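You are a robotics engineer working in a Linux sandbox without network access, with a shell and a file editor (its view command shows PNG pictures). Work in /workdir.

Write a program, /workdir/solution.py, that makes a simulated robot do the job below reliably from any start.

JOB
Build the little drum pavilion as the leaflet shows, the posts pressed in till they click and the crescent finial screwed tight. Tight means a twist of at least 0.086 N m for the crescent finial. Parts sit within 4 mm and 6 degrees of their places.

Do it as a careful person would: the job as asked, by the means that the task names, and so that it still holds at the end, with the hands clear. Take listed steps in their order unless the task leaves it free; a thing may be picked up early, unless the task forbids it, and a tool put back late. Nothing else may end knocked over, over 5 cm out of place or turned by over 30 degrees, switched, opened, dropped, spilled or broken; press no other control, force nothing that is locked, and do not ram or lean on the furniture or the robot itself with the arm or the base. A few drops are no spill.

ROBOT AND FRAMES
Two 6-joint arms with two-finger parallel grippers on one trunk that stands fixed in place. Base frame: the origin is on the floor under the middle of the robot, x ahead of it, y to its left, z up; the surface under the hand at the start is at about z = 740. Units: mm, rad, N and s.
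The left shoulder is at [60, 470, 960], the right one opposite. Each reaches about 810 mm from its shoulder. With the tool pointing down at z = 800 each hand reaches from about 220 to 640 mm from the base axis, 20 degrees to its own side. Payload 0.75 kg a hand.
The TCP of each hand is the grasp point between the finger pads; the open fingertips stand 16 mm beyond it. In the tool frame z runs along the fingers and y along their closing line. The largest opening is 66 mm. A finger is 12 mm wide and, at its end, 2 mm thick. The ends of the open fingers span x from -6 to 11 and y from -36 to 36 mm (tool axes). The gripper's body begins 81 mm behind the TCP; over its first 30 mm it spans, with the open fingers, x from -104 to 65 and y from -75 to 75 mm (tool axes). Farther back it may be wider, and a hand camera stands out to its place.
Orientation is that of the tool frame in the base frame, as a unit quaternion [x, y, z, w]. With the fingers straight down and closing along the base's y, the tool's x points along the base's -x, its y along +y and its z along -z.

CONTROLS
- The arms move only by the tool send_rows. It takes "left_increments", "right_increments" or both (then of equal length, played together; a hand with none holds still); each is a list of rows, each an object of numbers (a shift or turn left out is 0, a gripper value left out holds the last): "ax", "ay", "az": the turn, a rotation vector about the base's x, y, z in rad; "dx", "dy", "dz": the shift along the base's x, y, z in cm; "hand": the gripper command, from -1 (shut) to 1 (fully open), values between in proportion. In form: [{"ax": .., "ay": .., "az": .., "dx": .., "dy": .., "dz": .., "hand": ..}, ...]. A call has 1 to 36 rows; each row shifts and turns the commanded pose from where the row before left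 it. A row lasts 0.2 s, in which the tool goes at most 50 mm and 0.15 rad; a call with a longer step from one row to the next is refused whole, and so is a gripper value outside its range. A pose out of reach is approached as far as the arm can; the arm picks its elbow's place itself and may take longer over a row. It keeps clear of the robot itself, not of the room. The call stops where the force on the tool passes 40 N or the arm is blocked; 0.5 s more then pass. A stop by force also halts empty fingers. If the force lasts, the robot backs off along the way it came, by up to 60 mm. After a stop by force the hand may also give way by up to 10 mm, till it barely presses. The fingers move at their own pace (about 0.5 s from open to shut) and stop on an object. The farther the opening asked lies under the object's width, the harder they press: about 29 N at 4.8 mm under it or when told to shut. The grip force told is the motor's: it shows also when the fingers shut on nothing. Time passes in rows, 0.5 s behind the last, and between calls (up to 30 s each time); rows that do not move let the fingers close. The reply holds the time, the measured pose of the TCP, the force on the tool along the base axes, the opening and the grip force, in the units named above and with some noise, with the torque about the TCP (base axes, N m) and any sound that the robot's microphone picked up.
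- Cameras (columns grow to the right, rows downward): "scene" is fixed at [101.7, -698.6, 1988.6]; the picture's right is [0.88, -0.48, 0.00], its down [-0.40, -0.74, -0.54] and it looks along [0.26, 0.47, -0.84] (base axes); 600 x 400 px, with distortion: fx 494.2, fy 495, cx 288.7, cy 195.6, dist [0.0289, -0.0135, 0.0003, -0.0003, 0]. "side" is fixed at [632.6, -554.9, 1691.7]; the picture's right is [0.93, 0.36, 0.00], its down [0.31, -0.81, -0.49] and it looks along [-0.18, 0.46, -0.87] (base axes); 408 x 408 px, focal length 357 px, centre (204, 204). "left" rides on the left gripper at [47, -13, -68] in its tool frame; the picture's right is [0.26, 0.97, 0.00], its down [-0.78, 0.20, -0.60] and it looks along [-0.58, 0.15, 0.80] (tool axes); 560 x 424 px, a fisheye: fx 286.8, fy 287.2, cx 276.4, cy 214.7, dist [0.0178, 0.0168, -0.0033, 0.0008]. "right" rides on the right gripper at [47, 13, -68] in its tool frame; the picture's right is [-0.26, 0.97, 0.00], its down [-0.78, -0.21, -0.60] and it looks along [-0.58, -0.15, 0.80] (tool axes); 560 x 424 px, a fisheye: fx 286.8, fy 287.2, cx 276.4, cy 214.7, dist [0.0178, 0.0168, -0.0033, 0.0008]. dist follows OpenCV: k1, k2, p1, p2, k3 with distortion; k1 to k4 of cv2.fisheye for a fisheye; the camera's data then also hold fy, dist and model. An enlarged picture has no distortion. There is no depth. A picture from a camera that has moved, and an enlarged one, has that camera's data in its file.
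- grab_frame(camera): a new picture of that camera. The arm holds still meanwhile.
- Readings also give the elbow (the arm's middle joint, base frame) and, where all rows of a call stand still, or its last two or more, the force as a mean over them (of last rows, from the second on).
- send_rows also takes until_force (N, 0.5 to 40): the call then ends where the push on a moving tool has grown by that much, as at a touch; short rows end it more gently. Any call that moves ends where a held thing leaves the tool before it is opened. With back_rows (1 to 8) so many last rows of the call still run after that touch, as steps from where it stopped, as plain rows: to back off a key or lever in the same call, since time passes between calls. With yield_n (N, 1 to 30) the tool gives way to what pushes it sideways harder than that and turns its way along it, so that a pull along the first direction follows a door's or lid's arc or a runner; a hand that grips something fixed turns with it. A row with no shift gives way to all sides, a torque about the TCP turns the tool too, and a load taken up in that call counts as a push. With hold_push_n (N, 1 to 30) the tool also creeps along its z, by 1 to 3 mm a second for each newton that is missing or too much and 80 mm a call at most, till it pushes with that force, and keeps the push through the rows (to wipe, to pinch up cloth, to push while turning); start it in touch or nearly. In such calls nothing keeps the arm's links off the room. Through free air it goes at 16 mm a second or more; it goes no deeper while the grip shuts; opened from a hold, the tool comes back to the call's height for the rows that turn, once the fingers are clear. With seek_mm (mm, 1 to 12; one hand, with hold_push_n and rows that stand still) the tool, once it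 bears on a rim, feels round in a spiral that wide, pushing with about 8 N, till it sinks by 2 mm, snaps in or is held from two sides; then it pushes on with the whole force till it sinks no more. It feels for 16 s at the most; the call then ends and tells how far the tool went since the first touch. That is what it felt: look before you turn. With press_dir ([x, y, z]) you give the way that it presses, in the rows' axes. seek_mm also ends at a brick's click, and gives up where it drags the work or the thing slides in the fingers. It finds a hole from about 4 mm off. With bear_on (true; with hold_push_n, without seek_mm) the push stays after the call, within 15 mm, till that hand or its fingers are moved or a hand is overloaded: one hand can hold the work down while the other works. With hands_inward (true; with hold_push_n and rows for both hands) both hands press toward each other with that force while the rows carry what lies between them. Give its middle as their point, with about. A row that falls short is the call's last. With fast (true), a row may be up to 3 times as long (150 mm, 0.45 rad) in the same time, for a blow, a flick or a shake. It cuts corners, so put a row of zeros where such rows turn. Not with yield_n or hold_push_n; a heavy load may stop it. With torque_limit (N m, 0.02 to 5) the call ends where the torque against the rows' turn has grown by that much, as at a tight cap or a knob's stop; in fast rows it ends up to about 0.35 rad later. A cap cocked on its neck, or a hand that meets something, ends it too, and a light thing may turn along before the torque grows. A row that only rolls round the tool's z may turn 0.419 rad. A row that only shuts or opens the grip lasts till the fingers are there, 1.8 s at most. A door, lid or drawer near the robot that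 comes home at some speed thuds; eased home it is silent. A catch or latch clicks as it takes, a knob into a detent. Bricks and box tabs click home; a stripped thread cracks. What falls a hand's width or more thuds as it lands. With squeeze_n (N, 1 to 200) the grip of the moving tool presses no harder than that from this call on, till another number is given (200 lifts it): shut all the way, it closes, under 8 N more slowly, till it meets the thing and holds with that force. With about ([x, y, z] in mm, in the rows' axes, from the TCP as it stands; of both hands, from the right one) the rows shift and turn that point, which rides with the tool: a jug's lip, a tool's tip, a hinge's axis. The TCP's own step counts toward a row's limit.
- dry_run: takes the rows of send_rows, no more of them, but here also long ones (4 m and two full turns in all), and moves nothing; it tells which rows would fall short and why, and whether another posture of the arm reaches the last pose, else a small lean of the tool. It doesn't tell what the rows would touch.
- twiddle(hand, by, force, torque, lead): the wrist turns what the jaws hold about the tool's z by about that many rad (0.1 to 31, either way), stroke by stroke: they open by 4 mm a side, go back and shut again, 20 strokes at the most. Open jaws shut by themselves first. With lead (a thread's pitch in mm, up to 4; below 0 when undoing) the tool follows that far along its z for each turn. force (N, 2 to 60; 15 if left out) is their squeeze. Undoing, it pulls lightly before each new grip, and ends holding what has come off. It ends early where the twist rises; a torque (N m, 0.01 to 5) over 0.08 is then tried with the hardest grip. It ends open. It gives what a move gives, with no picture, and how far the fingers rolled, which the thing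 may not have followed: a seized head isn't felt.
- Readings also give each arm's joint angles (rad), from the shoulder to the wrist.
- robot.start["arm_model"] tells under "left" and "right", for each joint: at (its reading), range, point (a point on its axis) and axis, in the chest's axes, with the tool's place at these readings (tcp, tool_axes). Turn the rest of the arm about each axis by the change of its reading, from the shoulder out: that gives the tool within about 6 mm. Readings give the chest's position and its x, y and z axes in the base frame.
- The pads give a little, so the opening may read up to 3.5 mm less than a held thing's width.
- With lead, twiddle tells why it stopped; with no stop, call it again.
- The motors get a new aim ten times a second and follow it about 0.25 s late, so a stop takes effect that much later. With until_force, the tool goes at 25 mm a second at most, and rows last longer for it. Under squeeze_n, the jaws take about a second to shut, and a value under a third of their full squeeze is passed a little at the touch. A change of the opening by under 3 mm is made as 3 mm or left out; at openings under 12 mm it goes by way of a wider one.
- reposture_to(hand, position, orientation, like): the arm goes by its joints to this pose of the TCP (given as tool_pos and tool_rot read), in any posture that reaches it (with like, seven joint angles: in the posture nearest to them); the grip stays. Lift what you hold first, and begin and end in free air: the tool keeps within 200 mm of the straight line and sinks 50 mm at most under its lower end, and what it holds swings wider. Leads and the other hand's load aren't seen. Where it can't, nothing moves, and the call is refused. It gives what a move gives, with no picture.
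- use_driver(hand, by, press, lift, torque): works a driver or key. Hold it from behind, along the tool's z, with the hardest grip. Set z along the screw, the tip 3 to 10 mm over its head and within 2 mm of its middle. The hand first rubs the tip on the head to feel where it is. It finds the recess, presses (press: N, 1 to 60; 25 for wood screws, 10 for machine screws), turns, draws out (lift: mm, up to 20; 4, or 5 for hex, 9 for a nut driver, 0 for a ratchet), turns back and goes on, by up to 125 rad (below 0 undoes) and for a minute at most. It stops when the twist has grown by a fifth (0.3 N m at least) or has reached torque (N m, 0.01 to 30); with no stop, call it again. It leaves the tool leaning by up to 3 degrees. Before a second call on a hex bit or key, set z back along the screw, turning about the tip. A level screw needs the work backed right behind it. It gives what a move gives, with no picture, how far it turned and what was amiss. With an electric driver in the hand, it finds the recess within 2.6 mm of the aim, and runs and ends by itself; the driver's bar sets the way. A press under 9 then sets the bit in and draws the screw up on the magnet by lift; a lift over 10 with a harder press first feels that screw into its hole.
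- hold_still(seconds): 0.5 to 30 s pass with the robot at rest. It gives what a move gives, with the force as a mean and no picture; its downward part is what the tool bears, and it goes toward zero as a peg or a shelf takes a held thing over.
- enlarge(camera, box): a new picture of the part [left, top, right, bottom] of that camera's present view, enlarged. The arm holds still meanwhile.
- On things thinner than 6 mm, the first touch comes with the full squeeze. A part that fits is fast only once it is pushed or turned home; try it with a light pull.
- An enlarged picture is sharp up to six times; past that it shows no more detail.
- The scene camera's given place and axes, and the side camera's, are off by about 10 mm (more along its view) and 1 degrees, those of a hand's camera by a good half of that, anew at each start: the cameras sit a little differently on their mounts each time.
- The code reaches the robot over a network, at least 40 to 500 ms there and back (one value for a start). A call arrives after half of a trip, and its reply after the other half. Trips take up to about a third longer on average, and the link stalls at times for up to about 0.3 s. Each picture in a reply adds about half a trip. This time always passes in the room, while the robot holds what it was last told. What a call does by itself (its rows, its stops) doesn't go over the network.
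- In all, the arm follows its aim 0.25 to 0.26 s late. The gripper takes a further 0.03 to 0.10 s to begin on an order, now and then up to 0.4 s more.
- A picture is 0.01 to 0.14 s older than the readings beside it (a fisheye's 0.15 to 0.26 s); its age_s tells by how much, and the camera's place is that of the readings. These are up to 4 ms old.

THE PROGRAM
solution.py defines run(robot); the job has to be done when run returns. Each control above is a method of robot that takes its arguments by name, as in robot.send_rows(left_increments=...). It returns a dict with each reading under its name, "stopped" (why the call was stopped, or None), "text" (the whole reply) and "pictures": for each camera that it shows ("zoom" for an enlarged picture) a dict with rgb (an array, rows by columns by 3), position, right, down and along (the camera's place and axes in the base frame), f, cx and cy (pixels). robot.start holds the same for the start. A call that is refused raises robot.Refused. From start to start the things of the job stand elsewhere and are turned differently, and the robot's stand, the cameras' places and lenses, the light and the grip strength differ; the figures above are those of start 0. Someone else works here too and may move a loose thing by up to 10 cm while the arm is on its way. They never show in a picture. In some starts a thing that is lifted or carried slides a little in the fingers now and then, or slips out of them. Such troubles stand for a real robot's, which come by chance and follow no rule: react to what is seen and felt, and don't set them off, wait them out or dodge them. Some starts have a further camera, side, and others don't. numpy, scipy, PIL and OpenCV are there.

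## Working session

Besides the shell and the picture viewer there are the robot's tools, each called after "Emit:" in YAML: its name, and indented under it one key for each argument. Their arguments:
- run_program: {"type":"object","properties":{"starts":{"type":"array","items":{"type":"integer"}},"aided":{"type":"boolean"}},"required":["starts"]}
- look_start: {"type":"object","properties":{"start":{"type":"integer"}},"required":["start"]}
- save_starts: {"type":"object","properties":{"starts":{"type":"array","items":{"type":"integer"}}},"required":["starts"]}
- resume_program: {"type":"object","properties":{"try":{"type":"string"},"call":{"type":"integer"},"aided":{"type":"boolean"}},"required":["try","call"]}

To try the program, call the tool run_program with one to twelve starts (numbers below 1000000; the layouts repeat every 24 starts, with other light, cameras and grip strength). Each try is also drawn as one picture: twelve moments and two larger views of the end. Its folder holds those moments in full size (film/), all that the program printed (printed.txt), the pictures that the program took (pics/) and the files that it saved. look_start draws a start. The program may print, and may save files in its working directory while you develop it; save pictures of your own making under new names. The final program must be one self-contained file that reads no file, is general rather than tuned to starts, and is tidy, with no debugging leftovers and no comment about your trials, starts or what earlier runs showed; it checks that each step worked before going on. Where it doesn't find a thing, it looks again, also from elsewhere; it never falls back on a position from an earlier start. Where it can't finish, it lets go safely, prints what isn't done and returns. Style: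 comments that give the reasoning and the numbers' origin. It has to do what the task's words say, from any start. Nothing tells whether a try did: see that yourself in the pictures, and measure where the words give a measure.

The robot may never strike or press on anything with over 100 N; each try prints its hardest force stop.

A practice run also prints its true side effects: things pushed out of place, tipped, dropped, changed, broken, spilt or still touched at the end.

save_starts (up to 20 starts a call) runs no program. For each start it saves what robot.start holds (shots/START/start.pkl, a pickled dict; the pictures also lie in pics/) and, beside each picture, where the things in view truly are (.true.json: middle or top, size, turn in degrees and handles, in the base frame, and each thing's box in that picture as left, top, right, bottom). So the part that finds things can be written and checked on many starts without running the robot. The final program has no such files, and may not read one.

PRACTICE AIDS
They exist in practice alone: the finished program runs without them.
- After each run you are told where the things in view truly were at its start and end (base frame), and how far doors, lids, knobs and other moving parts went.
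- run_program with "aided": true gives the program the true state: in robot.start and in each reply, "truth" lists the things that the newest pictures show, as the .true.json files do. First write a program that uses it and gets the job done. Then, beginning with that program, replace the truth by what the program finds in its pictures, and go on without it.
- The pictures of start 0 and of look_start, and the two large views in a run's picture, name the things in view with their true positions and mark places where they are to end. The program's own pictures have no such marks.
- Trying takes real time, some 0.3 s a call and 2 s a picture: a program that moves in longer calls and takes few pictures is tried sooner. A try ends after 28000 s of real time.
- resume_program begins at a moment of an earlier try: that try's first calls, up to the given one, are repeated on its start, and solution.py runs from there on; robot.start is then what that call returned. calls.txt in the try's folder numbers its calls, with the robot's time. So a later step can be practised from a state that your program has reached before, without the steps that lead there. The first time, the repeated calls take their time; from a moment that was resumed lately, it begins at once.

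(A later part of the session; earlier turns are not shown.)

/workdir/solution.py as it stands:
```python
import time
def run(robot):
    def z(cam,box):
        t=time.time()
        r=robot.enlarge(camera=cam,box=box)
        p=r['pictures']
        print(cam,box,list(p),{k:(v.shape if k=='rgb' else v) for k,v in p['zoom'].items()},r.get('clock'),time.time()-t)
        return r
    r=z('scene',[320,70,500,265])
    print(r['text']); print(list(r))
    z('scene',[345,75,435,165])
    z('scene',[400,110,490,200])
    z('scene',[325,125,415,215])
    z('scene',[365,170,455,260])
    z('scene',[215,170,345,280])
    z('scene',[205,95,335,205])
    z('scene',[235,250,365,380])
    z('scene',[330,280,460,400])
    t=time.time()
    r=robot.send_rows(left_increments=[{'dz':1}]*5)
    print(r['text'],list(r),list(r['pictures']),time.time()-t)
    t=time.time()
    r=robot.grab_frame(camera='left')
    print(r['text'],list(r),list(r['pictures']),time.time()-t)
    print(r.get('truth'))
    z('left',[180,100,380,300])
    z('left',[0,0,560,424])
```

Emit:
run_program:
  starts: [1]
  aided: true

```text
start 1: the program ran to its end; ended at 6 s after 13 calls; force stops 0; side effects: none; picture: runs/002_start1/film.png
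truly, at the start (base frame, mm): drum stand base middle [527.0, 86.0, 753.0], turned 8.0 degrees; drum cradle middle [587.0, 484.0, 783.0], turned -90.0 degrees; drum cradle middle [587.0, 424.0, 783.0], turned -90.0 degrees; little drum middle [428.0, 468.0, 774.0], turned -106.0 degrees; front plaque middle [469.0, 339.0, 768.0], turned -90.0 degrees; drum beater middle [587.0, 359.0, 785.0], turned -90.0 degrees; drum beater middle [586.0, 309.0, 785.0], turned -90.0 degrees; roof beam middle [428.0, -195.0, 754.0], turned -91.0 degrees; roof beam middle [480.0, -196.0, 754.0], turned -91.0 degrees; little roof middle [619.0, -303.0, 794.0], turned -89.0 degrees; little dome middle [554.0, -81.0, 761.0], turned -95.0 degrees; dark post middle [685.0, 488.0, 819.0], turned -90.0 degrees; dark post middle [684.0, 433.0, 819.0], turned -90.0 degrees; dark post middle [684.0, 378.0, 819.0], turned -90.0 degrees; dark post middle [684.0, 323.0, 819.0], turned -90.0 degrees; crescent finial middle [528.0, -201.0, 765.0], turned 166.0 degrees
truly, at the end (base frame, mm): drum stand base middle [527.0, 86.0, 753.0], turned 8.0 degrees; drum cradle middle [587.0, 484.0, 783.0], turned -90.0 degrees; drum cradle middle [587.0, 424.0, 783.0], turned -90.0 degrees; little drum middle [428.0, 468.0, 774.0], turned -106.0 degrees; front plaque middle [469.0, 339.0, 768.0], turned -90.0 degrees; drum beater middle [587.0, 359.0, 785.0], turned -90.0 degrees; drum beater middle [586.0, 309.0, 785.0], turned -90.0 degrees; roof beam middle [428.0, -195.0, 754.0], turned -91.0 degrees; roof beam middle [480.0, -196.0, 754.0], turned -91.0 degrees; little roof middle [619.0, -303.0, 794.0], turned -89.0 degrees; little dome middle [554.0, -81.0, 761.0], turned -95.0 degrees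; dark post middle [685.0, 488.0, 819.0], turned -90.0 degrees; dark post middle [684.0, 433.0, 819.0], turned -90.0 degrees; dark post middle [684.0, 378.0, 819.0], turned -90.0 degrees; dark post middle [684.0, 323.0, 819.0], turned -90.0 degrees; crescent finial middle [528.0, -201.0, 765.0], turned 166.0 degrees
'tilt': 0, 'foot_top_z': [748.0, 818.0]}, {'name': 'little drum', 'centre': [428.0, 468.0, 774.0], 'size': [93.0, 53.0, 53.0], 'yaw': -106.0, 'tilt': 0, 'foot_top_z': [748.0, 801.0]}, {'name': 'front plaque', 'centre': [469.0, 339.0, 768.0], 'size': [80.0, 3.0, 40.0], 'yaw': -90.0, 'tilt': 0, 'foot_top_z': [748.0, 788.0]}, {'name': 'drum beater', 'centre': [587.0, 359.0, 785.0], 'size': [14.0, 14.0, 74.0], 'yaw': -90.0, 'tilt': 0, 'foot_top_z': [748.0, 822.0]}, {'name': 'drum beater', 'centre': [586.0, 309.0, 785.0], 'size': [14.0, 14.0, 74.0], 'yaw': -90.0, 'tilt': 0, 'foot_top_z': [748.0, 822.0]}, {'name': 'roof beam', 'centre': [428.0, -195.0, 754.0], 'size': [180.0, 16.0, 13.0], 'yaw': -91.0, 'tilt': 0, 'foot_top_z': [748.0, 761.0]}, {'name': 'roof beam', 'centre': [480.0, -196.0, 754.0], 'size': [180.0, 16.0, 13.0], 'yaw': -91.0, 'tilt': 0, 'foot_top_z': [748.0, 761.0]}, {'name': 'little roof', 'centre': [619.0, -303.0, 794.0], 'size': [208.0, 124.0, 92.0], 'yaw': -89.0, 'tilt': 0, 'foot_top_z': [748.0, 840.0]}, {'name': 'little dome', 'centre': [554.0, -81.0, 761.0], 'size': [39.0, 39.0, 27.0], 'yaw': -95.0, 'tilt': 0, 'foot_top_z': [748.0, 775.0]}, {'name': 'dark post', 'centre': [685.0, 488.0, 819.0], 'size': [14.0, 14.0, 136.0], 'yaw': -90.0, 'tilt': 0, 'foot_top_z': [751.0, 887.0]}, {'name': 'dark post', 'centre': [684.0, 433.0, 819.0], 'size': [14.0, 14.0, 136.0], 'yaw': -90.0, 'tilt': 0, 'foot_top_z': [751.0, 887.0]}, {'name': 'dark post', 'centre':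 [684.0, 378.0, 819.0], 'size': [14.0, 14.0, 136.0], 'yaw': -90.0, 'tilt': 0, 'foot_top_z': [751.0, 887.0]}, {'name': 'dark post', 'centre': [684.0, 323.0, 819.0], 'size': [14.0, 14.0, 136.0], 'yaw': -90.0, 'tilt': 0, 'foot_top_z': [751.0, 887.0]}, {'name': 'crescent finial', 'centre': [528.0, -201.0, 765.0], 'size': [22.0, 18.0, 34.0], 'yaw': 166.0, 'tilt': 0, 'foot_top_z': [748.0, 782.0]}]
left [180, 100, 380, 300] ['zoom'] {'position': array([ 304.5,  213.2, 1150. ]), 'right': array([-0.2543,  0.9671,  0.0131]), 'down': array([0.7834, 0.198 , 0.5892]), 'along': array([ 0.5672,  0.1601, -0.8078]), 'f': 731.7, 'cx': 268.8, 'cy': 324.0, 'age_s': 0.193, 'rgb': (560, 560, 3)} None 1.1731607913970947
left [0, 0, 560, 424] ['zoom'] {'position': array([ 304.6,  213.2, 1150. ]), 'right': array([-0.2544,  0.9671,  0.0129]), 'down': array([0.7833, 0.1981, 0.5893]), 'along': array([ 0.5673,  0.1601, -0.8078]), 'f': 130.6, 'cx': 279.8, 'cy': 279.8, 'age_s': 0.201, 'rgb': (560, 560, 3)} None 1.4200704097747803
```

```bash
cd /workdir; ls runs runs/*/ runs/*/*/; cut -c1-600 runs/002_start1/printed.txt; cat runs/002_start1/calls.txt; python3 -c "
from PIL import Image
import glob
fs=sorted(glob.glob('runs/002_start1/pics/*zoom*.png'))
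print(fs)
for nm,ids in (('a',[1,2,3,4]),('b',[5,6,7,8])):
  ims=[Image.open(fs[i]) for i in ids]
  w,h=ims[0].size
  M=Image.new('RGB',(w*2,h*2))
  for i,im in enumerate(ims): M.paste(im,((i%2)*w,(i//2)*h))
  M.save(f'tmp/{nm}.png')
"
```

```text
runs:
002_start1

runs/002_start1/:
calls.txt
film
film.png
pics
printed.txt
solution.py

runs/002_start1/film/:
00_0s.png
01_0s.png
02_0s.png
03_5s.png
04_5s.png
05_5s.png
06_5s.png
07_5s.png
08_5s.png
09_6s.png
10_6s.png
11_6s.png

runs/002_start1/pics/:
000_left.json
000_left.png
000_right.json
000_right.png
000_scene.json
000_scene.png
000_side.json
000_side.png
001_zoom.json
001_zoom.png
002_zoom.json
002_zoom.png
003_zoom.json
003_zoom.png
004_zoom.json
004_zoom.png
005_zoom.json
005_zoom.png
006_zoom.json
006_zoom.png
007_zoom.json
007_zoom.png
008_zoom.json
008_zoom.png
009_zoom.json
009_zoom.png
011_left.json
011_left.png
012_zoom.json
012_zoom.png
014_zoom.json
014_zoom.png
scene [320, 70, 500, 265] ['zoom'] {'position': array([ 292.4, -769.6, 1382.7]), 'right': array([ 0.9574, -0.2887,  0.    ]), 'down': array([-0.1517, -0.5031, -0.8508]), 'along': array([ 0.2457,  0.8145, -0.5255]), 'f': 936.5, 'cx': 54.1, 'cy': 254.7, 'age_s': 0.09, 'rgb': (396, 600, 3)} None 1.0580391883850098
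2.04 times; it has an f, cx and cy of its own
['stopped', 'text', '2.04 times; it has an f, cx and cy of its own', 'truth', 'pictures']
scene [345, 75, 435, 165] ['zoom'] {'position': array([ 292.4, -769.6, 1382.7]), 'right': array([ 0.9574, -0.2887,  0.    ]), 'down': array([-0.1517, -0.5031, -0.8508]), 'along': array([ 0.2457,  0.8145, -0.5255]), 'f': 2028.4, 'cx': -145.8, 'cy': 530.0, 'age_s': 0.111, 'rgb': (396, 600, 3)} None 0.6950554847717285
scene [400, 110, 490, 200] ['zoom'] {'position': array([ 292.4, -769.6, 1382.7]), 'right': array([ 0.9574, -0.2887,  0.    ]), 'down': array([-0.1517, -0.5031, -0.8508]), 'along': array([ 0.2457,  0.8145, -0.5255]), 'f': 2030.2, 'cx': -387.5, 'cy': 376.4, 'age_s': 0.098, 'rgb': (396, 600, 3)} None 0.6682014465332031
scene [325, 125, 415, 215] ['zoom'] {'position': array([ 292.4, -769.6, 1382.7]), 'right': array([ 0.9574, -0.2887,  0.    ]), 'down': array([-0.1517, -0.5031, -0.8508]), 'along': array([ 0.2457,  0.8145, -0.5255]), 'f': 2026.5, 'cx': -57.8, 'cy': 310.4, 'age_s': 0.096, 'rgb': (396, 600, 3)} None 0.7248802185058594
scene [365, 170, 455, 260] ['zoom'] {'position': array([ 292.4, -769.6, 1382.7]), 'right': array([ 0.9574, -0.2887,  0.    ]), 'down': array([-0.1517, -0.5031, -0.8508]), 'along': array([ 0.2457,  0.8145, -0.5255]), 'f': 2028.4, 'cx': -233.6, 'cy': 112.5, 'age_s': 0.093, 'rgb': (396, 600, 3)} None 0.6375272274017334
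scene [215, 170, 345, 280] ['zoom'] {'position': array([ 292.4, -769.6, 1382.7]), 'right': array([ 0.9574, -0.2887,  0.    ]), 'down': array([-0.1517, -0.5031, -0.8508]), 'along': array([ 0.2457,  0.8145, -0.5255]), 'f': 1659.8, 'cx': 331.1, 'cy': 92.0, 'age_s': 0.114, 'rgb': (396, 600, 3)} None 0.6900415420532227
scene [205, 95, 335, 205] ['zoom'] {'position': array([ 292.4, -769.6, 1382.7]), 'right': array([ 0.9574, -0.2887,  0.    ]), 'down': array([-0.1517, -0.5031, -0.8508]), 'along': array([ 0.2457,  0.8145, -0.5255]), 'f': 1658.6, 'cx': 367.2, 'cy': 361.8, 'age_s': 0.101, 'rgb': (396, 600, 3)} None 0.724534273147583
scene [235, 250, 365, 380] ['zoom'] {'position': array([ 292.4, -769.6, 1382.7]), 'right': array([ 0.9574, -0.2887,  0.    ]), 'down': array([-0.1517, -0.5031, -0.8508]), 'along': array([ 0.2457,  0.8145, -0.5255]), 'f': 1410.9, 'cx': 265.3, 'cy': -166.5, 'age_s': 0.095, 'rgb': (396, 600, 3)} None 0.8013861179351807
scene [330, 280, 460, 400] ['zoom'] {'position': array([ 292.4, -769.6, 1382.7]), 'right': array([ 0.9574, -0.2887,  0.    ]), 'down': array([-0.1517, -0.5031, -0.8508]), 'along': array([ 0.2457,  0.8145, -0.5255]), 'f': 1529.0, 'cx': -51.9, 'cy': -279.0, 'age_s': 0.103, 'rgb': (396, 600, 3)} None 0.715043306350708
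clock: 4.6
left_tool_pos: [350.6, 226.8, 1082.2]
left_tool_rot: [0.001, 1.0, 0.005, -0.005]
left_force: [-5.2, 4.3, -3.6]
left_moment: [-0.07, -0.17, 0.03]
left_opening: 66.0
left_gripper_force: 0.1
left_joint angles: [0.698, 0.08, 0.0, 1.398, 0.0, 1.679, 0.695]
left_elbow: [124.0, 416.1, 1254.1]
right_tool_pos: [349.6, -44.4, 1006.5]
right_tool_rot: [-0.002, 1.0, -0.006, -0.004]
right_force: [1.5, 3.5, 1.7]
right_moment: [-0.06, 0.07, 0.02]
right_opening: 66.0
right_gripper_force: 0.0
right_joint angles: [0.974, 0.602, 0.0, 0.859, 0.0, 1.695, 0.969]
right_elbow: [183.0, -289.1, 1173.0]
left joints allow a turn about the tool's z of: [3.665, -2.269]
chest position: [0.0, 0.0, 960.1]
chest axes: [[1.0, 0.0, 0.0], [0.0, 1.0, 0.0], [0.0, 0.0, 1.0]] ['stopped', 'text', 'clock', 'left_tool_pos', 'left_tool_rot', 'left_force', 'left_moment', 'left_opening', 'left_gripper_force', 'left_joint angles', 'left_elbow', 'right_tool_pos', 'right_tool_rot', 'right_force', 'right_moment', 'right_opening', 'right_gripper_force', 'right_joint angles', 'right_elbow', "left joints allow a turn about the tool's z of", 'chest position', 'chest axes', 'truth', 'pictures'] [] 0.9550268650054932
taken ['stopped', 'text', 'taken', 'truth', 'pictures'] ['left'] 1.5500314235687256
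[{'name': 'drum stand base', 'centre': [527.0, 86.0, 753.0], 'size': [226.0, 150.0, 26.0], 'yaw': 8.0, 'tilt': 0, 'foot_top_z': [740.0, 766.0]}, {'name': 'drum cradle', 'centre': [587.0, 484.0, 783.0], 'size': [10.0, 61.0, 70.0], 'yaw': -90.0, 'tilt': 0, 'foot_top_z': [748.0, 818.0]}, {'name': 'drum cradle', 'centre': [587.0, 424.0, 783.0], 'size': [10.0, 61.0, 70.0], 'yaw': -90.0, 'tilt': 0, 'foot_top_z': [748.0, 818.0]}, {'name': 'little drum', 'centre': [428.0, 468.0, 774.0], 'size': [93.0, 53.0, 53.0], 'yaw': -106.0, 'tilt': 0, 'foot_top_z': [748.0, 801.0]}, {'name': 'front plaque', 'centr
left [180, 100, 380, 300] ['zoom'] {'position': array([ 304.5,  213.2, 1150. ]), 'right': array([-0.2543,  0.9671,  0.0131]), 'down': array([0.7834, 0.198 , 0.5892]), 'along': array([ 0.5672,  0.1601, -0.8078]), 'f': 731.7, 'cx': 268.8, 'cy': 324.0, 'age_s': 0.193, 'rgb': (560, 560, 3)} None 1.1731607913970947
left [0, 0, 560, 424] ['zoom'] {'position': array([ 304.6,  213.2, 1150. ]), 'right': array([-0.2544,  0.9671,  0.0129]), 'down': array([0.7833, 0.1981, 0.5893]), 'along': array([ 0.5673,  0.1601, -0.8078]), 'f': 130.6, 'cx': 279.8, 'cy': 279.8, 'age_s': 0.201, 'rgb': (560, 560, 3)} None 1.4200704097747803
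1 0.2 s enlarge
2 0.5 s enlarge
3 0.8 s enlarge
4 1.1 s enlarge
5 1.5 s enlarge
6 1.8 s enlarge
7 2.1 s enlarge
8 2.5 s enlarge
9 2.8 s enlarge
10 4.6 s send_rows
11 4.8 s grab_frame
12 5.2 s enlarge
13 5.5 s enlarge
['runs/002_start1/pics/001_zoom.png', 'runs/002_start1/pics/002_zoom.png', 'runs/002_start1/pics/003_zoom.png', 'runs/002_start1/pics/004_zoom.png', 'runs/002_start1/pics/005_zoom.png', 'runs/002_start1/pics/006_zoom.png', 'runs/002_start1/pics/007_zoom.png', 'runs/002_start1/pics/008_zoom.png', 'runs/002_start1/pics/009_zoom.png', 'runs/002_start1/pics/012_zoom.png', 'runs/002_start1/pics/014_zoom.png']
```

View /workdir/tmp/a.png

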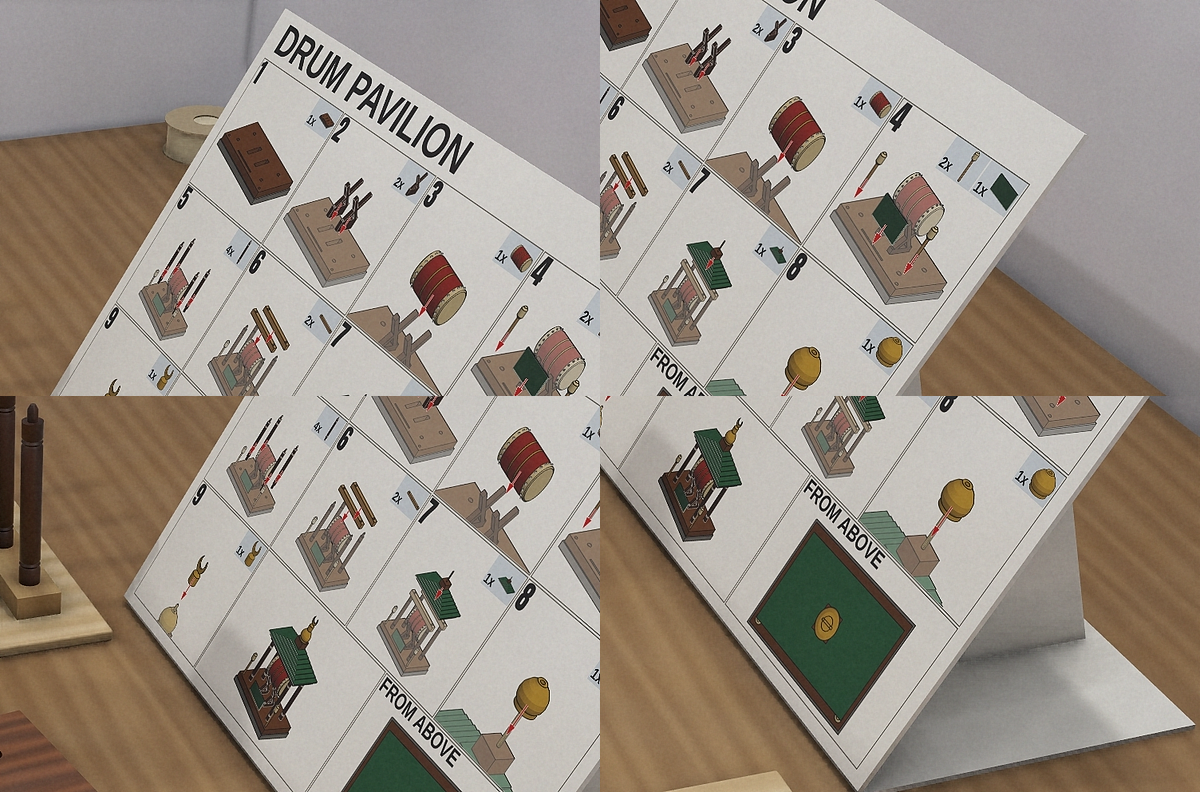

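View /workdir/tmp/b.png

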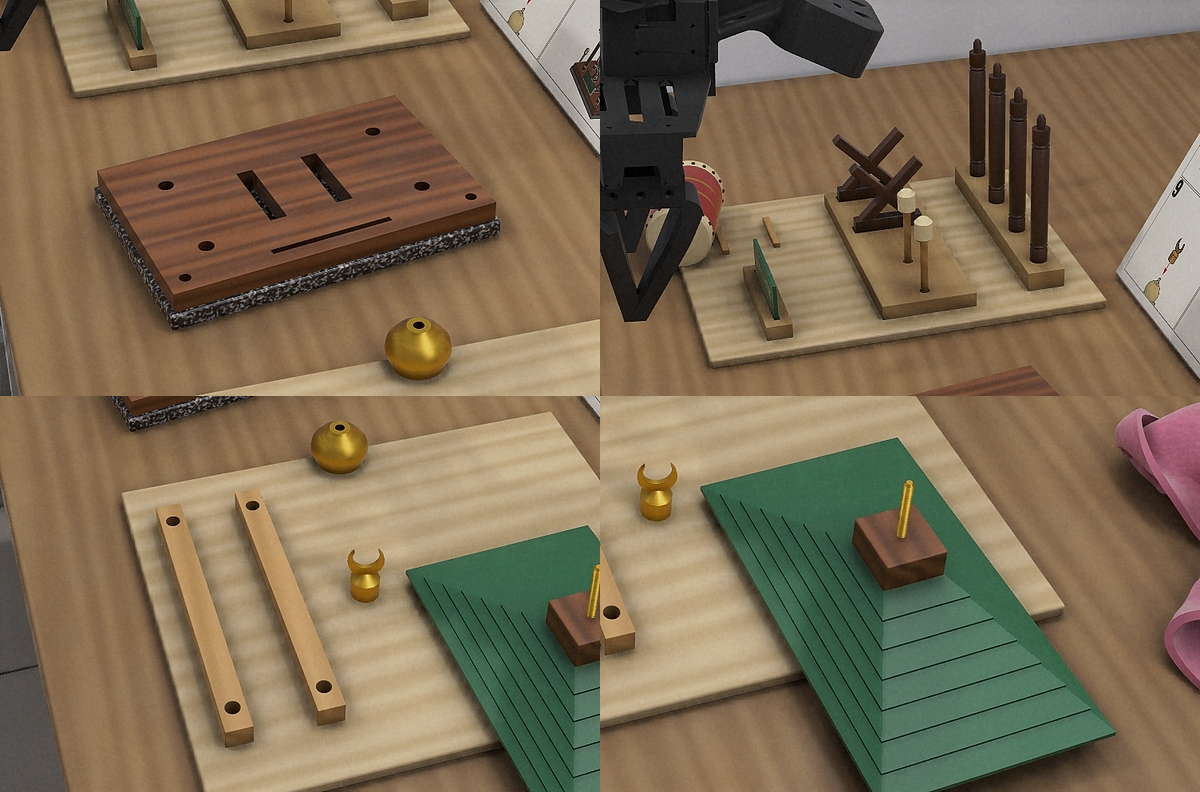

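```bash
cd /workdir && cat > summ.py <<'E'
import json,glob,pickle,sys,numpy as np
def truth(s):
    th={}
    for f in glob.glob(f'/workdir/shots/{s}/pics/*.true.json'):
        for t in json.load(open(f))['things']:
            th[(t['name'],tuple(t['centre']))]=t
    out={}
    for k in sorted(th): out.setdefault(k[0],[]).append(th[k])
    return out
if __name__=='__main__':
  for s in sorted(int(x.split('/')[1]) for x in glob.glob('shots/*')):
    T=truth(s)
    st=pickle.load(open(f'shots/{s}/start.pkl','rb'))
    def f(n):
        return ' '.join('(%d,%d,%d y%d%s)'%(*t['centre'],t['yaw'],' T%d'%t['tilt'] if t['tilt'] else '') for t in T.get(n,[]))
    b=T['drum stand base'][0]['centre']
    print(s,'side' if 'side' in st['pictures'] else '    ','base',f('drum stand base'),'dL %d dR %d'%(np.hypot(b[0]-60,b[1]-470),np.hypot(b[0]-60,b[1]+470)),'plq',f('front plaque'),'drum',f('little drum'),'\n      roof',f('little roof'),'dome',f('little dome'),'fin',f('crescent finial'),'beams',f('roof beam'))
    p=T['front plaque'][0]; a=np.radians(p['yaw']+90); R=np.array([[np.cos(a),np.sin(a)],[-np.sin(a),np.cos(a)]])
    if len(sys.argv)>1: print('      ',sorted(tuple(int(v) for v in np.round(R@(np.array(t['centre'][:2])-p['centre'][:2]))) for n in('dark post','drum cradle','drum beater') for t in T[n]), {tuple(t['size']) for v in T.values() for t in v})
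E
python3 summ.py; python3 summ.py x | grep '^       \[' | cut -c1-130; python3 summ.py x | grep '^       \[' | sed 's/.*{/{/' | sort | uniq -c
```

```text
0 side base (420,-99,753 y165) dL 673 dR 516 plq (414,120,768 y-80) drum (419,442,767 y17 T103) 
      roof (567,-380,794 y-90) dome (429,-242,758 y-168 T19) fin (452,-392,765 y115) beams (352,-380,754 y-90) (404,-380,754 y-90)
1 side base (527,86,753 y8) dL 604 dR 726 plq (469,339,768 y-90) drum (428,468,774 y-106) 
      roof (619,-303,794 y-89) dome (554,-81,761 y-95) fin (528,-201,765 y166) beams (428,-195,754 y-91) (480,-196,754 y-91)
2 side base (443,46,753 y-11) dL 571 dR 642 plq (359,243,768 y-94) drum (371,362,774 y-94) 
      roof (562,-260,794 y-94) dome (455,-202,761 y-94) fin (448,-302,765 y86) beams (353,-217,754 y-107) (399,-249,754 y-94)
3 side base (409,27,753 y94) dL 563 dR 607 plq (407,234,768 y-87) drum (373,405,774 y148) 
      roof (565,-276,794 y-90) dome (455,-226,761 y-90) fin (452,-313,765 y-142) beams (337,-198,754 y-110) (402,-276,754 y-90)
4 side base (444,25,753 y24) dL 587 dR 626 plq (357,231,768 y-87) drum (401,391,775 y96 T23) 
      roof (509,-360,794 y86) dome (410,-185,761 y-129) fin (411,-344,765 y-140) beams (297,-328,754 y-94) (352,-277,754 y-93)
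5 side base (392,-109,753 y71) dL 667 dR 490 plq (376,144,768 y-88) drum (376,264,774 y-88) 
      roof (567,-380,794 y-90) dome (457,-330,761 y-90) fin (445,-412,765 y-89) beams (331,-393,754 y-64) (404,-380,754 y-90)
6 side base (484,83,753 y16) dL 574 dR 696 plq (416,321,768 y-82) drum (404,441,774 y-82) 
      roof (561,-193,794 y-92) dome (462,-85,761 y-69) fin (456,-226,765 y-4) beams (359,-184,754 y81) (398,-188,754 y-92)
7 side base (539,-31,753 y19) dL 693 dR 649 plq (432,191,768 y-90) drum (453,368,775 y-155 T1) 
      roof (617,-330,794 y-90) dome (430,-196,759 y110 T26) fin (508,-316,765 y-173) beams (402,-330,754 y-90) (454,-330,754 y-90)
8 side base (390,-5,753 y-18) dL 578 dR 570 plq (351,239,768 y-89) drum (316,403,774 y23) 
      roof (518,-273,794 y-89) dome (418,-236,761 y6) fin (404,-297,765 y45) beams (303,-277,754 y-89) (355,-276,754 y-89)
9 side base (488,-42,753 y-91) dL 667 dR 605 plq (420,189,768 y-87) drum (419,309,774 y-87) 
      roof (567,-331,794 y-88) dome (449,-220,761 y-47) fin (458,-348,765 y-13) beams (355,-251,754 y94) (404,-335,754 y-88)
10 side base (471,-38,753 y155) dL 653 dR 596 plq (369,195,768 y-94) drum (367,369,774 y12) 
      roof (555,-335,794 y-93) dome (367,-192,759 y11 T24) fin (436,-307,765 y-164) beams (340,-325,754 y-93) (392,-327,754 y-93)
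11 side base (445,-46,753 y146) dL 643 dR 572 plq (345,185,768 y-89) drum (330,368,774 y-140) 
      roof (504,-335,794 y-88) dome (393,-289,761 y-88) fin (393,-330,765 y1) beams (286,-317,754 y100) (342,-341,754 y-88)
12 side base (495,55,753 y-146) dL 601 dR 681 plq (360,275,768 y-88) drum (345,440,774 y19) 
      roof (555,-221,794 y-90) dome (453,-182,761 y17) fin (463,-261,765 y144) beams (340,-223,754 y-90) (392,-223,754 y-90)
13 side base (438,12,753 y142) dL 593 dR 612 plq (370,228,768 y-87) drum (313,380,774 y51) 
      roof (512,-271,794 y-91) dome (403,-220,761 y-91) fin (396,-280,765 y-129) beams (297,-268,754 y-91) (349,-269,754 y-91)
14 side base (445,-69,753 y-156) dL 662 dR 555 plq (392,197,768 y-94) drum (340,143,774 y89) 
      roof (554,-329,794 y-90) dome (444,-278,761 y-90) fin (431,-362,765 y-56) beams (321,-425,754 y-95) (391,-328,754 y-90)
15 side base (447,15,753 y-90) dL 597 dR 620 plq (390,232,768 y-87) drum (329,368,774 y111) 
      roof (558,-282,794 y-89) dome (447,-235,761 y-89) fin (455,-290,765 y-65) beams (343,-287,754 y-89) (395,-286,754 y-89)
16 side base (442,62,753 y-102) dL 558 dR 654 plq (335,326,768 y-100) drum (304,422,774 y-98) 
      roof (560,-314,792 y84 T4) dome (403,-114,761 y-80) fin (407,-280,765 y90) beams (302,-230,754 y-90) (354,-230,754 y-90)
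17 side base (418,-82,753 y-98) dL 657 dR 527 plq (403,137,768 y-89) drum (405,258,774 y-89) 
      roof (563,-391,794 y-95) dome (419,-243,758 y161 T23) fin (459,-355,765 y-124) beams (348,-339,754 y91) (394,-401,754 y-103)
18 side base (491,0,753 y-103) dL 637 dR 637 plq (455,226,768 y-88) drum (456,346,774 y-88) 
      roof (632,-292,794 y78) dome (497,-201,761 y-22) fin (501,-292,765 y-90) beams (390,-287,754 y-92) (442,-289,754 y-92)
19 side base (496,74,753 y156) dL 588 dR 697 plq (466,281,768 y-85) drum (436,460,774 y-22) 
      roof (606,-208,794 y-95) dome (506,-128,761 y17) fin (492,-248,765 y85) beams (392,-188,754 y-95) (444,-193,754 y-95)
       [(117, -31), (117, 19), (118, 84), (119, 145), (214, -16), (215, 38), (215, 93), (216, 149)] {(93.0, 53.0, 53.0), (208.0, 1
       [(117, -30), (118, 20), (118, 85), (118, 145), (215, -16), (215, 39), (215, 94), (216, 149)] {(93.0, 53.0, 53.0), (208.0, 1
       [(116, 85), (116, 145), (117, -30), (117, 20), (214, 96), (214, 151), (215, -14), (215, 41)] {(93.0, 53.0, 53.0), (208.0, 1
       [(117, 20), (117, 145), (118, -29), (118, 85), (214, 151), (215, 41), (215, 96), (216, -14)] {(93.0, 53.0, 53.0), (208.0, 1
       [(118, -30), (118, 20), (118, 85), (118, 145), (215, -15), (215, 40), (215, 95), (215, 150)] {(93.0, 53.0, 53.0), (208.0, 1
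       [(116, 145), (117, -30), (117, 20), (117, 85), (214, 96), (214, 151), (215, -14), (215, 41)] {(93.0, 53.0, 53.0), (208.0, 1
       [(117, -30), (117, 20), (117, 86), (117, 145), (214, 95), (215, -15), (215, 41), (215, 151)] {(93.0, 53.0, 53.0), (208.0, 1
       [(117, -31), (118, 19), (118, 84), (119, 144), (215, -17), (215, 38), (216, 93), (216, 148)] {(93.0, 53.0, 53.0), (208.0, 1
       [(117, 21), (117, 86), (117, 146), (118, -29), (214, 151), (215, -14), (215, 41), (215, 96)] {(93.0, 53.0, 53.0), (208.0, 1
       [(117, 20), (118, -30), (118, 85), (118, 145), (214, -15), (215, 40), (215, 95), (215, 150)] {(93.0, 53.0, 53.0), (208.0, 1
       [(117, -30), (117, 19), (117, 84), (117, 145), (215, -16), (215, 39), (215, 94), (215, 149)] {(93.0, 53.0, 53.0), (208.0, 1
       [(117, -30), (117, 20), (117, 85), (117, 145), (214, 150), (215, -15), (215, 40), (215, 95)] {(93.0, 53.0, 53.0), (208.0, 1
       [(117, 86), (117, 146), (118, -29), (118, 21), (214, 152), (215, 42), (215, 97), (216, -14)] {(93.0, 53.0, 53.0), (208.0, 1
       [(116, 146), (117, 21), (117, 86), (118, -28), (213, 152), (214, 42), (214, 97), (215, -13)] {(93.0, 53.0, 53.0), (208.0, 1
       [(117, -31), (117, 84), (118, 19), (118, 145), (215, -16), (215, 39), (215, 94), (215, 148)] {(93.0, 53.0, 53.0), (208.0, 1
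       [(117, 20), (118, -30), (118, 85), (118, 145), (215, -15), (215, 40), (215, 95), (215, 150)] {(93.0, 53.0, 53.0), (208.0, 1
       [(117, -31), (117, 20), (117, 85), (118, 145), (215, -16), (215, 39), (215, 94), (215, 150)] {(93.0, 53.0, 53.0), (208.0, 1
       [(117, 21), (117, 146), (118, -29), (118, 86), (215, -14), (215, 41), (215, 96), (215, 151)] {(93.0, 53.0, 53.0), (208.0, 1
       [(117, -30), (118, 20), (118, 85), (118, 145), (215, -15), (215, 95), (215, 150), (216, 40)] {(93.0, 53.0, 53.0), (208.0, 1
       [(118, -30), (118, 20), (118, 85), (118, 145), (215, -16), (215, 39), (216, 95), (216, 150)] {(93.0, 53.0, 53.0), (208.0, 1
     20 {(93.0, 53.0, 53.0), (208.0, 124.0, 92.0), (180.0, 16.0, 13.0), (14.0, 14.0, 136.0), (10.0, 61.0, 70.0), (226.0, 150.0, 26.0), (22.0, 18.0, 34.0), (14.0, 14.0, 74.0), (80.0, 3.0, 40.0), (39.0, 39.0, 27.0)}
```

View /workdir/tmp/scene1.png

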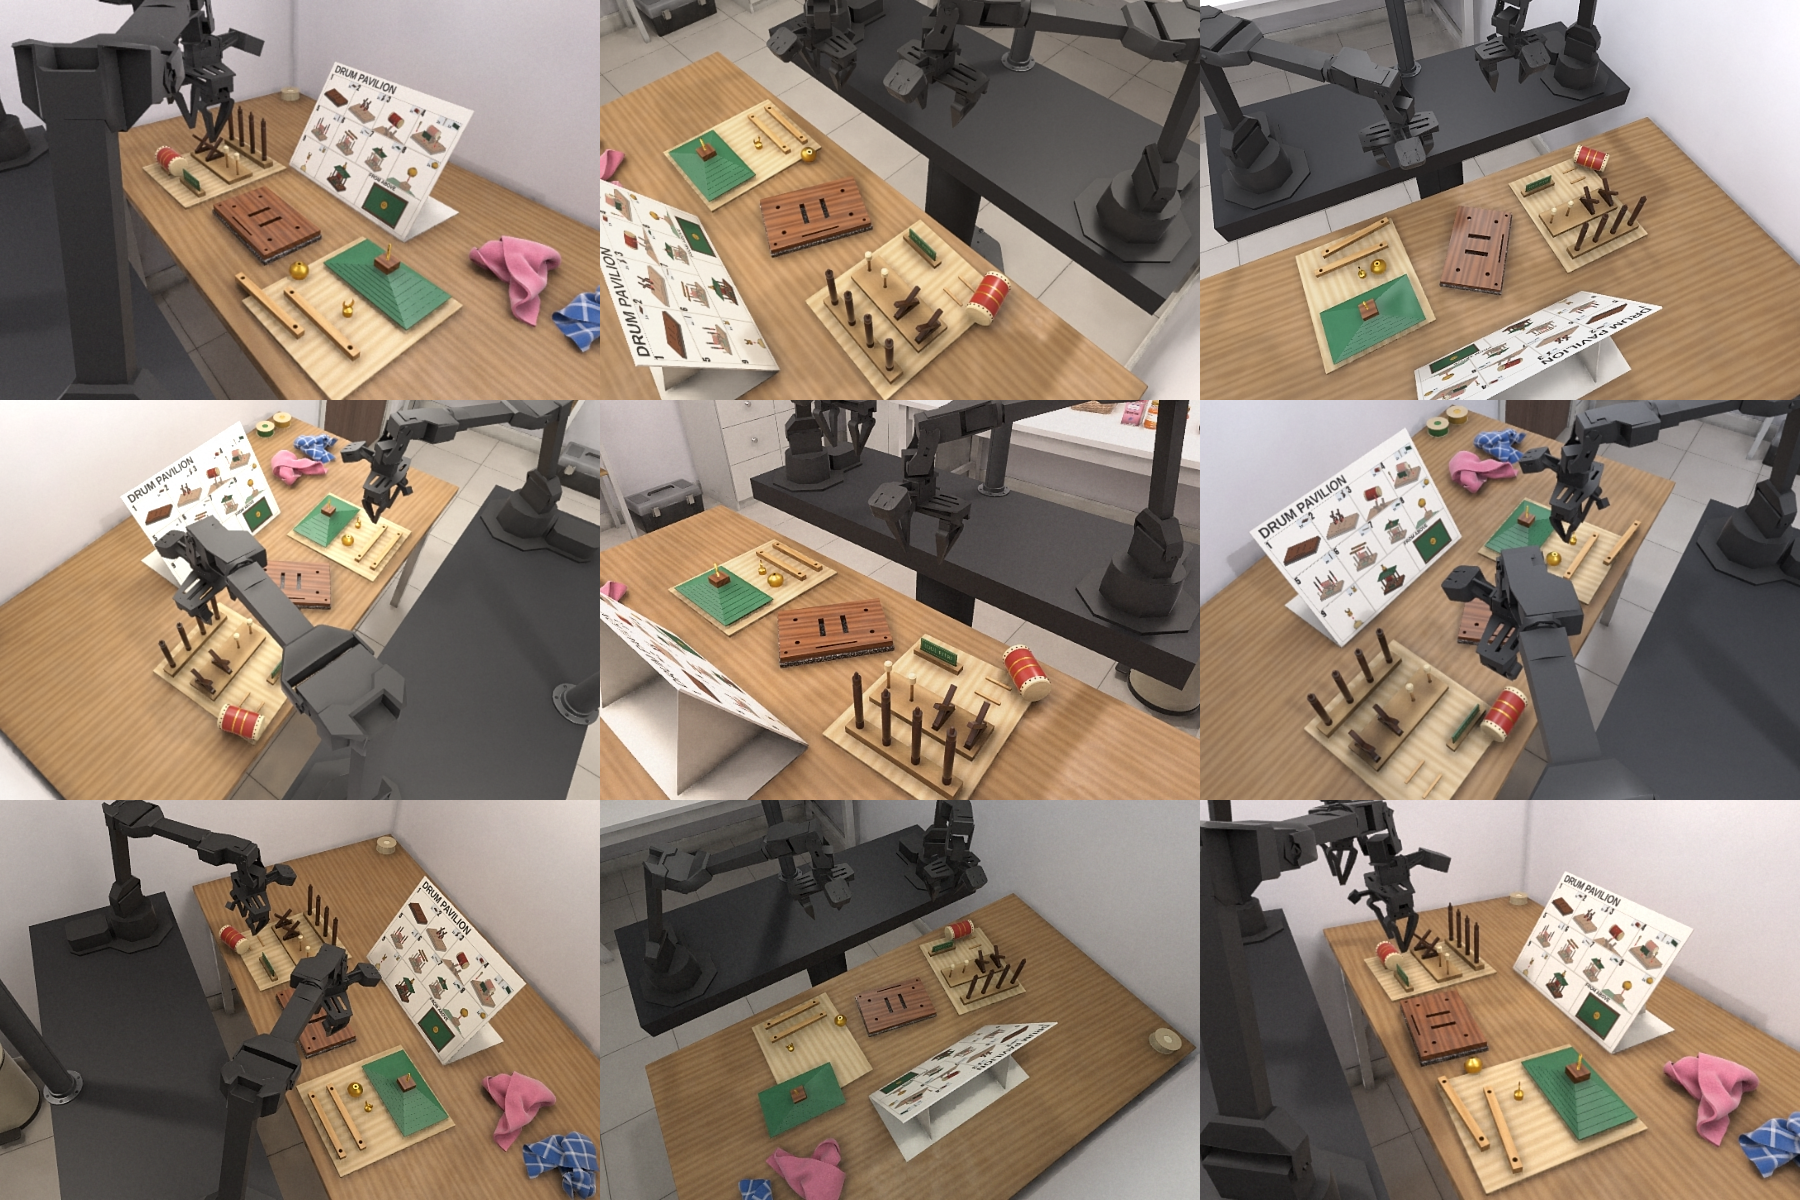

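```bash
mkdir -p /workdir/dev && cd /workdir && cat > dev/lib0.py <<'E'
import time, pickle, numpy as np
from scipy.spatial.transform import Rotation as Rot
def rot(v): return Rot.from_rotvec(v).as_matrix()
def rvec(R): return Rot.from_matrix(R).as_rotvec()
def Rz(a): return rot([0,0,a])
def Ry(a): return rot([0,a,0])
def Rx(a): return rot([a,0,0])
D=np.pi/180
DOWN=np.diag([-1.,1,-1])
def aim(head,tilt,roll=0): return Rz(head*D)@Ry(-tilt*D)@DOWN@Rz(roll*D)
LOG=[]
class Dev:
    def __init__(s,robot):
        s.robot=robot; s.r=robot.start
        s.cmd={h:s.pose(h) for h in('left','right')}
        LOG.append(('start',None,{k:v for k,v in robot.start.items() if k!='pictures'},None))
        s.n=0
    def pose(s,h): return np.array(s.r[h+'_tool_pos']),Rot.from_quat(s.r[h+'_tool_rot']).as_matrix()
    def rows(s,h,rows,tag='',**k):
        t=time.time()
        s.r=s.robot.send_rows(**{h+'_increments':rows},**k); s.n+=1
        p,R=s.cmd[h]
        for w in rows:
            p=p+10*np.array([w.get(a,0) for a in('dx','dy','dz')]); R=rot([w.get(a,0) for a in('ax','ay','az')])@R
        s.cmd[h]=(p,R)
        s.show(h,tag,t)
        return s.r
    def show(s,h,tag,t):
        p,R=s.cmd[h]
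        q,Q=s.pose(h)
        LOG.append((tag,h,dict(s.r),(p,R)))
        print(s.n,tag,h,'t%.1f'%s.r['clock'],'pos',q,'err',np.round(q-p,1),np.round(rvec(Q@R.T)/D,2),'F',s.r[h+'_force'],'M',s.r[h+'_moment'],'q',s.r[h+'_joint angles'],'o',s.r[h+'_opening'],s.r[h+'_gripper_force'],s.r['stopped'] or '','rt%.1f'%(time.time()-t))
    def go(s,h,p,R=None,step=30,hand=None,tag='go',**k):
        p0,R0=s.cmd[h]
        if R is None: R=R0
        d=np.array(p,float)-p0; w=rvec(R@R0.T)
        n=max(1,int(np.ceil(max(np.linalg.norm(d)/step,np.linalg.norm(w)/.13))))
        row=dict(zip(('dx','dy','dz','ax','ay','az'),map(float,[*(d/n/10),*(w/n)])))
        if hand is not None: row['hand']=hand
        while n>0:
            s.rows(h,[row]*min(n,36),tag,**k); n-=36
    def pic(s,cam,box=None,tag=''):
        r=s.robot.enlarge(camera=cam,box=[float(x) for x in box]) if box is not None else s.robot.grab_frame(camera=cam); s.n+=1
        p=list(r['pictures'].values())[0]
        LOG.append(('pic',cam,dict(s.r),dict(p,box=box,tag=tag,truth=r.get('truth'),n=s.n)))
        print(s.n,'pic',cam,box,tag,r['text'][:60])
        return p
    def proj(s,p,X):
        d=np.array(X,float)-p['position']; x,y,z=d@p['right'],d@p['down'],d@p['along']
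        if p.get('model')=='fisheye':
            r=np.hypot(x,y); th=np.arctan2(r,z); k=p['dist']; td=th*(1+k[0]*th**2+k[1]*th**4+k[2]*th**6+k[3]*th**8)
            return p['cx']+p['f']*td*x/r,p['cy']+p['fy']*td*y/r
        return p['cx']+p['f']*x/z,p['cy']+p['f']*y/z
    def zoom(s,cam,p,X,half,tag=''):
        u,v=s.proj(p,X)
        try: return s.pic(cam,[round(u-half),round(v-half),round(u+half),round(v+half)],tag)
        except s.robot.Refused as e: print('refused',e)
def save():
    pickle.dump(LOG,open('log.pkl','wb'))
def run(robot):
    try: main(Dev(robot))
    finally: save()
E
cat > dev/e1.py <<'E'
def main(d):
    h='left'
    d.go(h,[400,110,900],aim(-47,15))
    for i in range(3): d.rows(h,[{'dx':0}],'zero')
    for ax in('dx','dy','dz'):
        for sg in(1,-1):
            for i in range(6): d.rows(h,[{ax:.1*sg}],ax+str(sg))
    for ax in('az',):
        for sg in(1,-1):
            for i in range(4): d.rows(h,[{ax:.01*sg}],ax+str(sg))
    B=np.array([443,46,766.])
    for head,tilt,roll,dist in[(-47,0,0,230),(-47,0,40,230),(-47,0,-40,230),(-47,25,0,230),(-47,0,90,230),(-47,0,-90,230),(-90,20,0,230),(0,20,0,230),(-47,-20,0,300),(-47,20,150,260),(-47,0,0,230)]:
        R=aim(head,tilt,roll)
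        look=R@np.array([-.3,.1,.95]); look/=np.linalg.norm(look)
        p=B-look*dist-R@np.array([47,-13,-68])
        if roll==150: d.go(h,d.cmd[h][0],aim(-47,0,70))
        if roll==-90: d.go(h,d.cmd[h][0],aim(-47,0,0))
        d.go(h,p,R)
        pc=d.pic(h,tag='cal')
        d.zoom(h,pc,B,150,'calz')
    d.go(h,[430,200,1100],aim(-30,10))
    pc=d.pic(h,tag='leaf')
    for y in(-60,40,140):
        for x,z in((700,800),(780,900)):
            d.zoom(h,pc,[x,y,z],60,'leaf')
    for o in(1,.5,0,-.5,-1):
        d.rows(h,[{'hand':o}],'hand'); d.pic(h,tag='fing')
E
cat dev/lib0.py dev/e1.py > solution.py
```

```text
(no output)
```

Emit:
run_program:
  starts: [2]
  aided: true

```text
start 2: the program ran to its end; ended at 105 s after 101 calls; force stops 0; side effects: none; picture: runs/003_start2/film.png
truly, at the start (base frame, mm): drum stand base middle [443.0, 46.0, 753.0], turned -11.0 degrees; drum cradle middle [485.0, 380.0, 783.0], turned -94.0 degrees; drum cradle middle [481.0, 320.0, 783.0], turned -94.0 degrees; little drum middle [371.0, 362.0, 774.0], turned -94.0 degrees; front plaque middle [359.0, 243.0, 768.0], turned -94.0 degrees; drum beater middle [477.0, 255.0, 785.0], turned -94.0 degrees; drum beater middle [474.0, 205.0, 785.0], turned -94.0 degrees; roof beam middle [353.0, -217.0, 754.0], turned -107.0 degrees; roof beam middle [399.0, -249.0, 754.0], turned -94.0 degrees; little roof middle [562.0, -260.0, 794.0], turned -94.0 degrees; little dome middle [455.0, -202.0, 761.0], turned -94.0 degrees; dark post middle [583.0, 379.0, 819.0], turned -94.0 degrees; dark post middle [579.0, 324.0, 819.0], turned -94.0 degrees; dark post middle [576.0, 269.0, 819.0], turned -94.0 degrees; dark post middle [572.0, 214.0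, 819.0], turned -94.0 degrees; crescent finial middle [448.0, -302.0, 765.0], turned 86.0 degrees
truly, at the end (base frame, mm): drum stand base middle [443.0, 46.0, 753.0], turned -11.0 degrees; drum cradle middle [485.0, 380.0, 783.0], turned -94.0 degrees; drum cradle middle [481.0, 320.0, 783.0], turned -94.0 degrees; little drum middle [371.0, 362.0, 774.0], turned -94.0 degrees; front plaque middle [359.0, 243.0, 768.0], turned -94.0 degrees; drum beater middle [477.0, 255.0, 785.0], turned -94.0 degrees; drum beater middle [474.0, 205.0, 785.0], turned -94.0 degrees; roof beam middle [353.0, -217.0, 754.0], turned -107.0 degrees; roof beam middle [399.0, -249.0, 754.0], turned -94.0 degrees; little roof middle [562.0, -260.0, 794.0], turned -94.0 degrees; little dome middle [455.0, -202.0, 761.0], turned -94.0 degrees; dark post middle [583.0, 379.0, 819.0], turned -94.0 degrees; dark post middle [579.0, 324.0, 819.0], turned -94.0 degrees; dark post middle [576.0, 269.0, 819.0], turned -94.0 degrees; dark post middle [572.0, 214.0, 819.0], turned -94.0 degrees; crescent finial middle [448.0, -302.0, 765.0], turned 86.0 degrees
.02] q [0.803, 0.724, 0.0, 0.939, 0.293, 1.356, -0.862] o 66.0 0.0  rt2.4
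69 go left t86.5 pos [389.4 107.7 889.3] err [-44.4  12.7 -51.6] [ 2.77 25.52 19.35] F [5.8, -6.6, -1.2] M [0.01, 0.16, -0.01] q [0.742, 0.522, 0.0, 1.412, 0.243, 1.185, -2.403] o 66.0 0.1  rt2.6
70 pic left None cal taken
refused -118.0 is not a number from 0 to 424
71 go left t92.0 pos [378.3  71.2 874.1] err [-42.5  16.  -42.1] [-13.98 -12.38  23.4 ] F [-3.1, 4.3, -0.5] M [-0.12, -0.05, 0.02] q [0.934, 0.45, 0.0, 1.607, -0.129, 0.778, 0.602] o 66.0 0.1  rt3.7
72 pic left None cal taken
refused -1.0 is not a number from 0 to 424
73 go left t95.0 pos [ 389.1  211.2 1049.4] err [-40.9  11.2 -50.6] [-12.21 -13.24  23.02] F [0.6, -0.4, -3.2] M [-0.14, -0.04, 0.0] q [0.742, -0.084, 0.0, 1.778, -0.188, 1.007, 0.7] o 66.0 0.1  rt1.8
74 pic left None leaf taken
75 pic left [89, 82, 209, 202] leaf 3.37 times; it has an f, cx and cy of its own
76 pic left [77, 148, 197, 268] leaf 3.53 times; it has an f, cx and cy of its own
77 pic left [137, 92, 257, 212] leaf 3.97 times; it has an f, cx and cy of its own
78 pic left [123, 162, 243, 282] leaf 4.05 times; it has an f, cx and cy of its own
79 pic left [192, 105, 312, 225] leaf 4.34 times; it has an f, cx and cy of its own
80 pic left [175, 177, 295, 297] leaf 4.39 times; it has an f, cx and cy of its own
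81 hand left t98.6 pos [ 389.   211.4 1050.7] err [-41.   11.4 -49.3] [-12.32 -13.21  23.  ] F [0.7, -1.6, -1.6] M [-0.12, -0.03, 0.0] q [0.742, -0.086, 0.0, 1.777, -0.188, 1.009, 0.7] o 66.0 0.2  rt0.7
82 pic left None fing taken
83 hand left t100.1 pos [ 389.1  211.5 1051. ] err [-40.9  11.5 -49. ] [-12.41 -13.07  23.11] F [1.7, -1.6, -0.9] M [0.0, -0.03, 0.0] q [0.74, -0.087, 0.0, 1.777, -0.185, 1.009, 0.698] o 50.2 0.1  rt0.8
84 pic left None fing taken
85 hand left t101.5 pos [ 389.9  211.9 1051.4] err [-40.1  11.9 -48.6] [-12.36 -13.32  23.12] F [2.3, -2.3, -0.7] M [-0.04, 0.02, -0.02] q [0.74, -0.087, 0.0, 1.777, -0.19, 1.009, 0.698] o 33.0 0.1  rt0.8
86 pic left None fing taken
87 hand left t103.1 pos [ 389.7  211.8 1051.6] err [-40.3  11.8 -48.4] [-12.47 -13.29  23.11] F [3.2, -2.3, -0.1] M [0.11, 0.06, 0.09] q [0.74, -0.087, 0.0, 1.775, -0.188, 1.009, 0.698] o 15.8 0.1  rt0.8
88 pic left None fing taken
89 hand left t104.6 pos [ 388.9  212.  1052.4] err [-41.1  12.  -47.6] [-12.31 -13.1   23.24] F [-0.3, 0.4, -3.0] M [-0.06, -0.14, -0.05] q [0.74, -0.089, 0.0, 1.773, -0.187, 1.014, 0.7] o 0.0 23.6  rt0.8
90 pic left None fing taken
```

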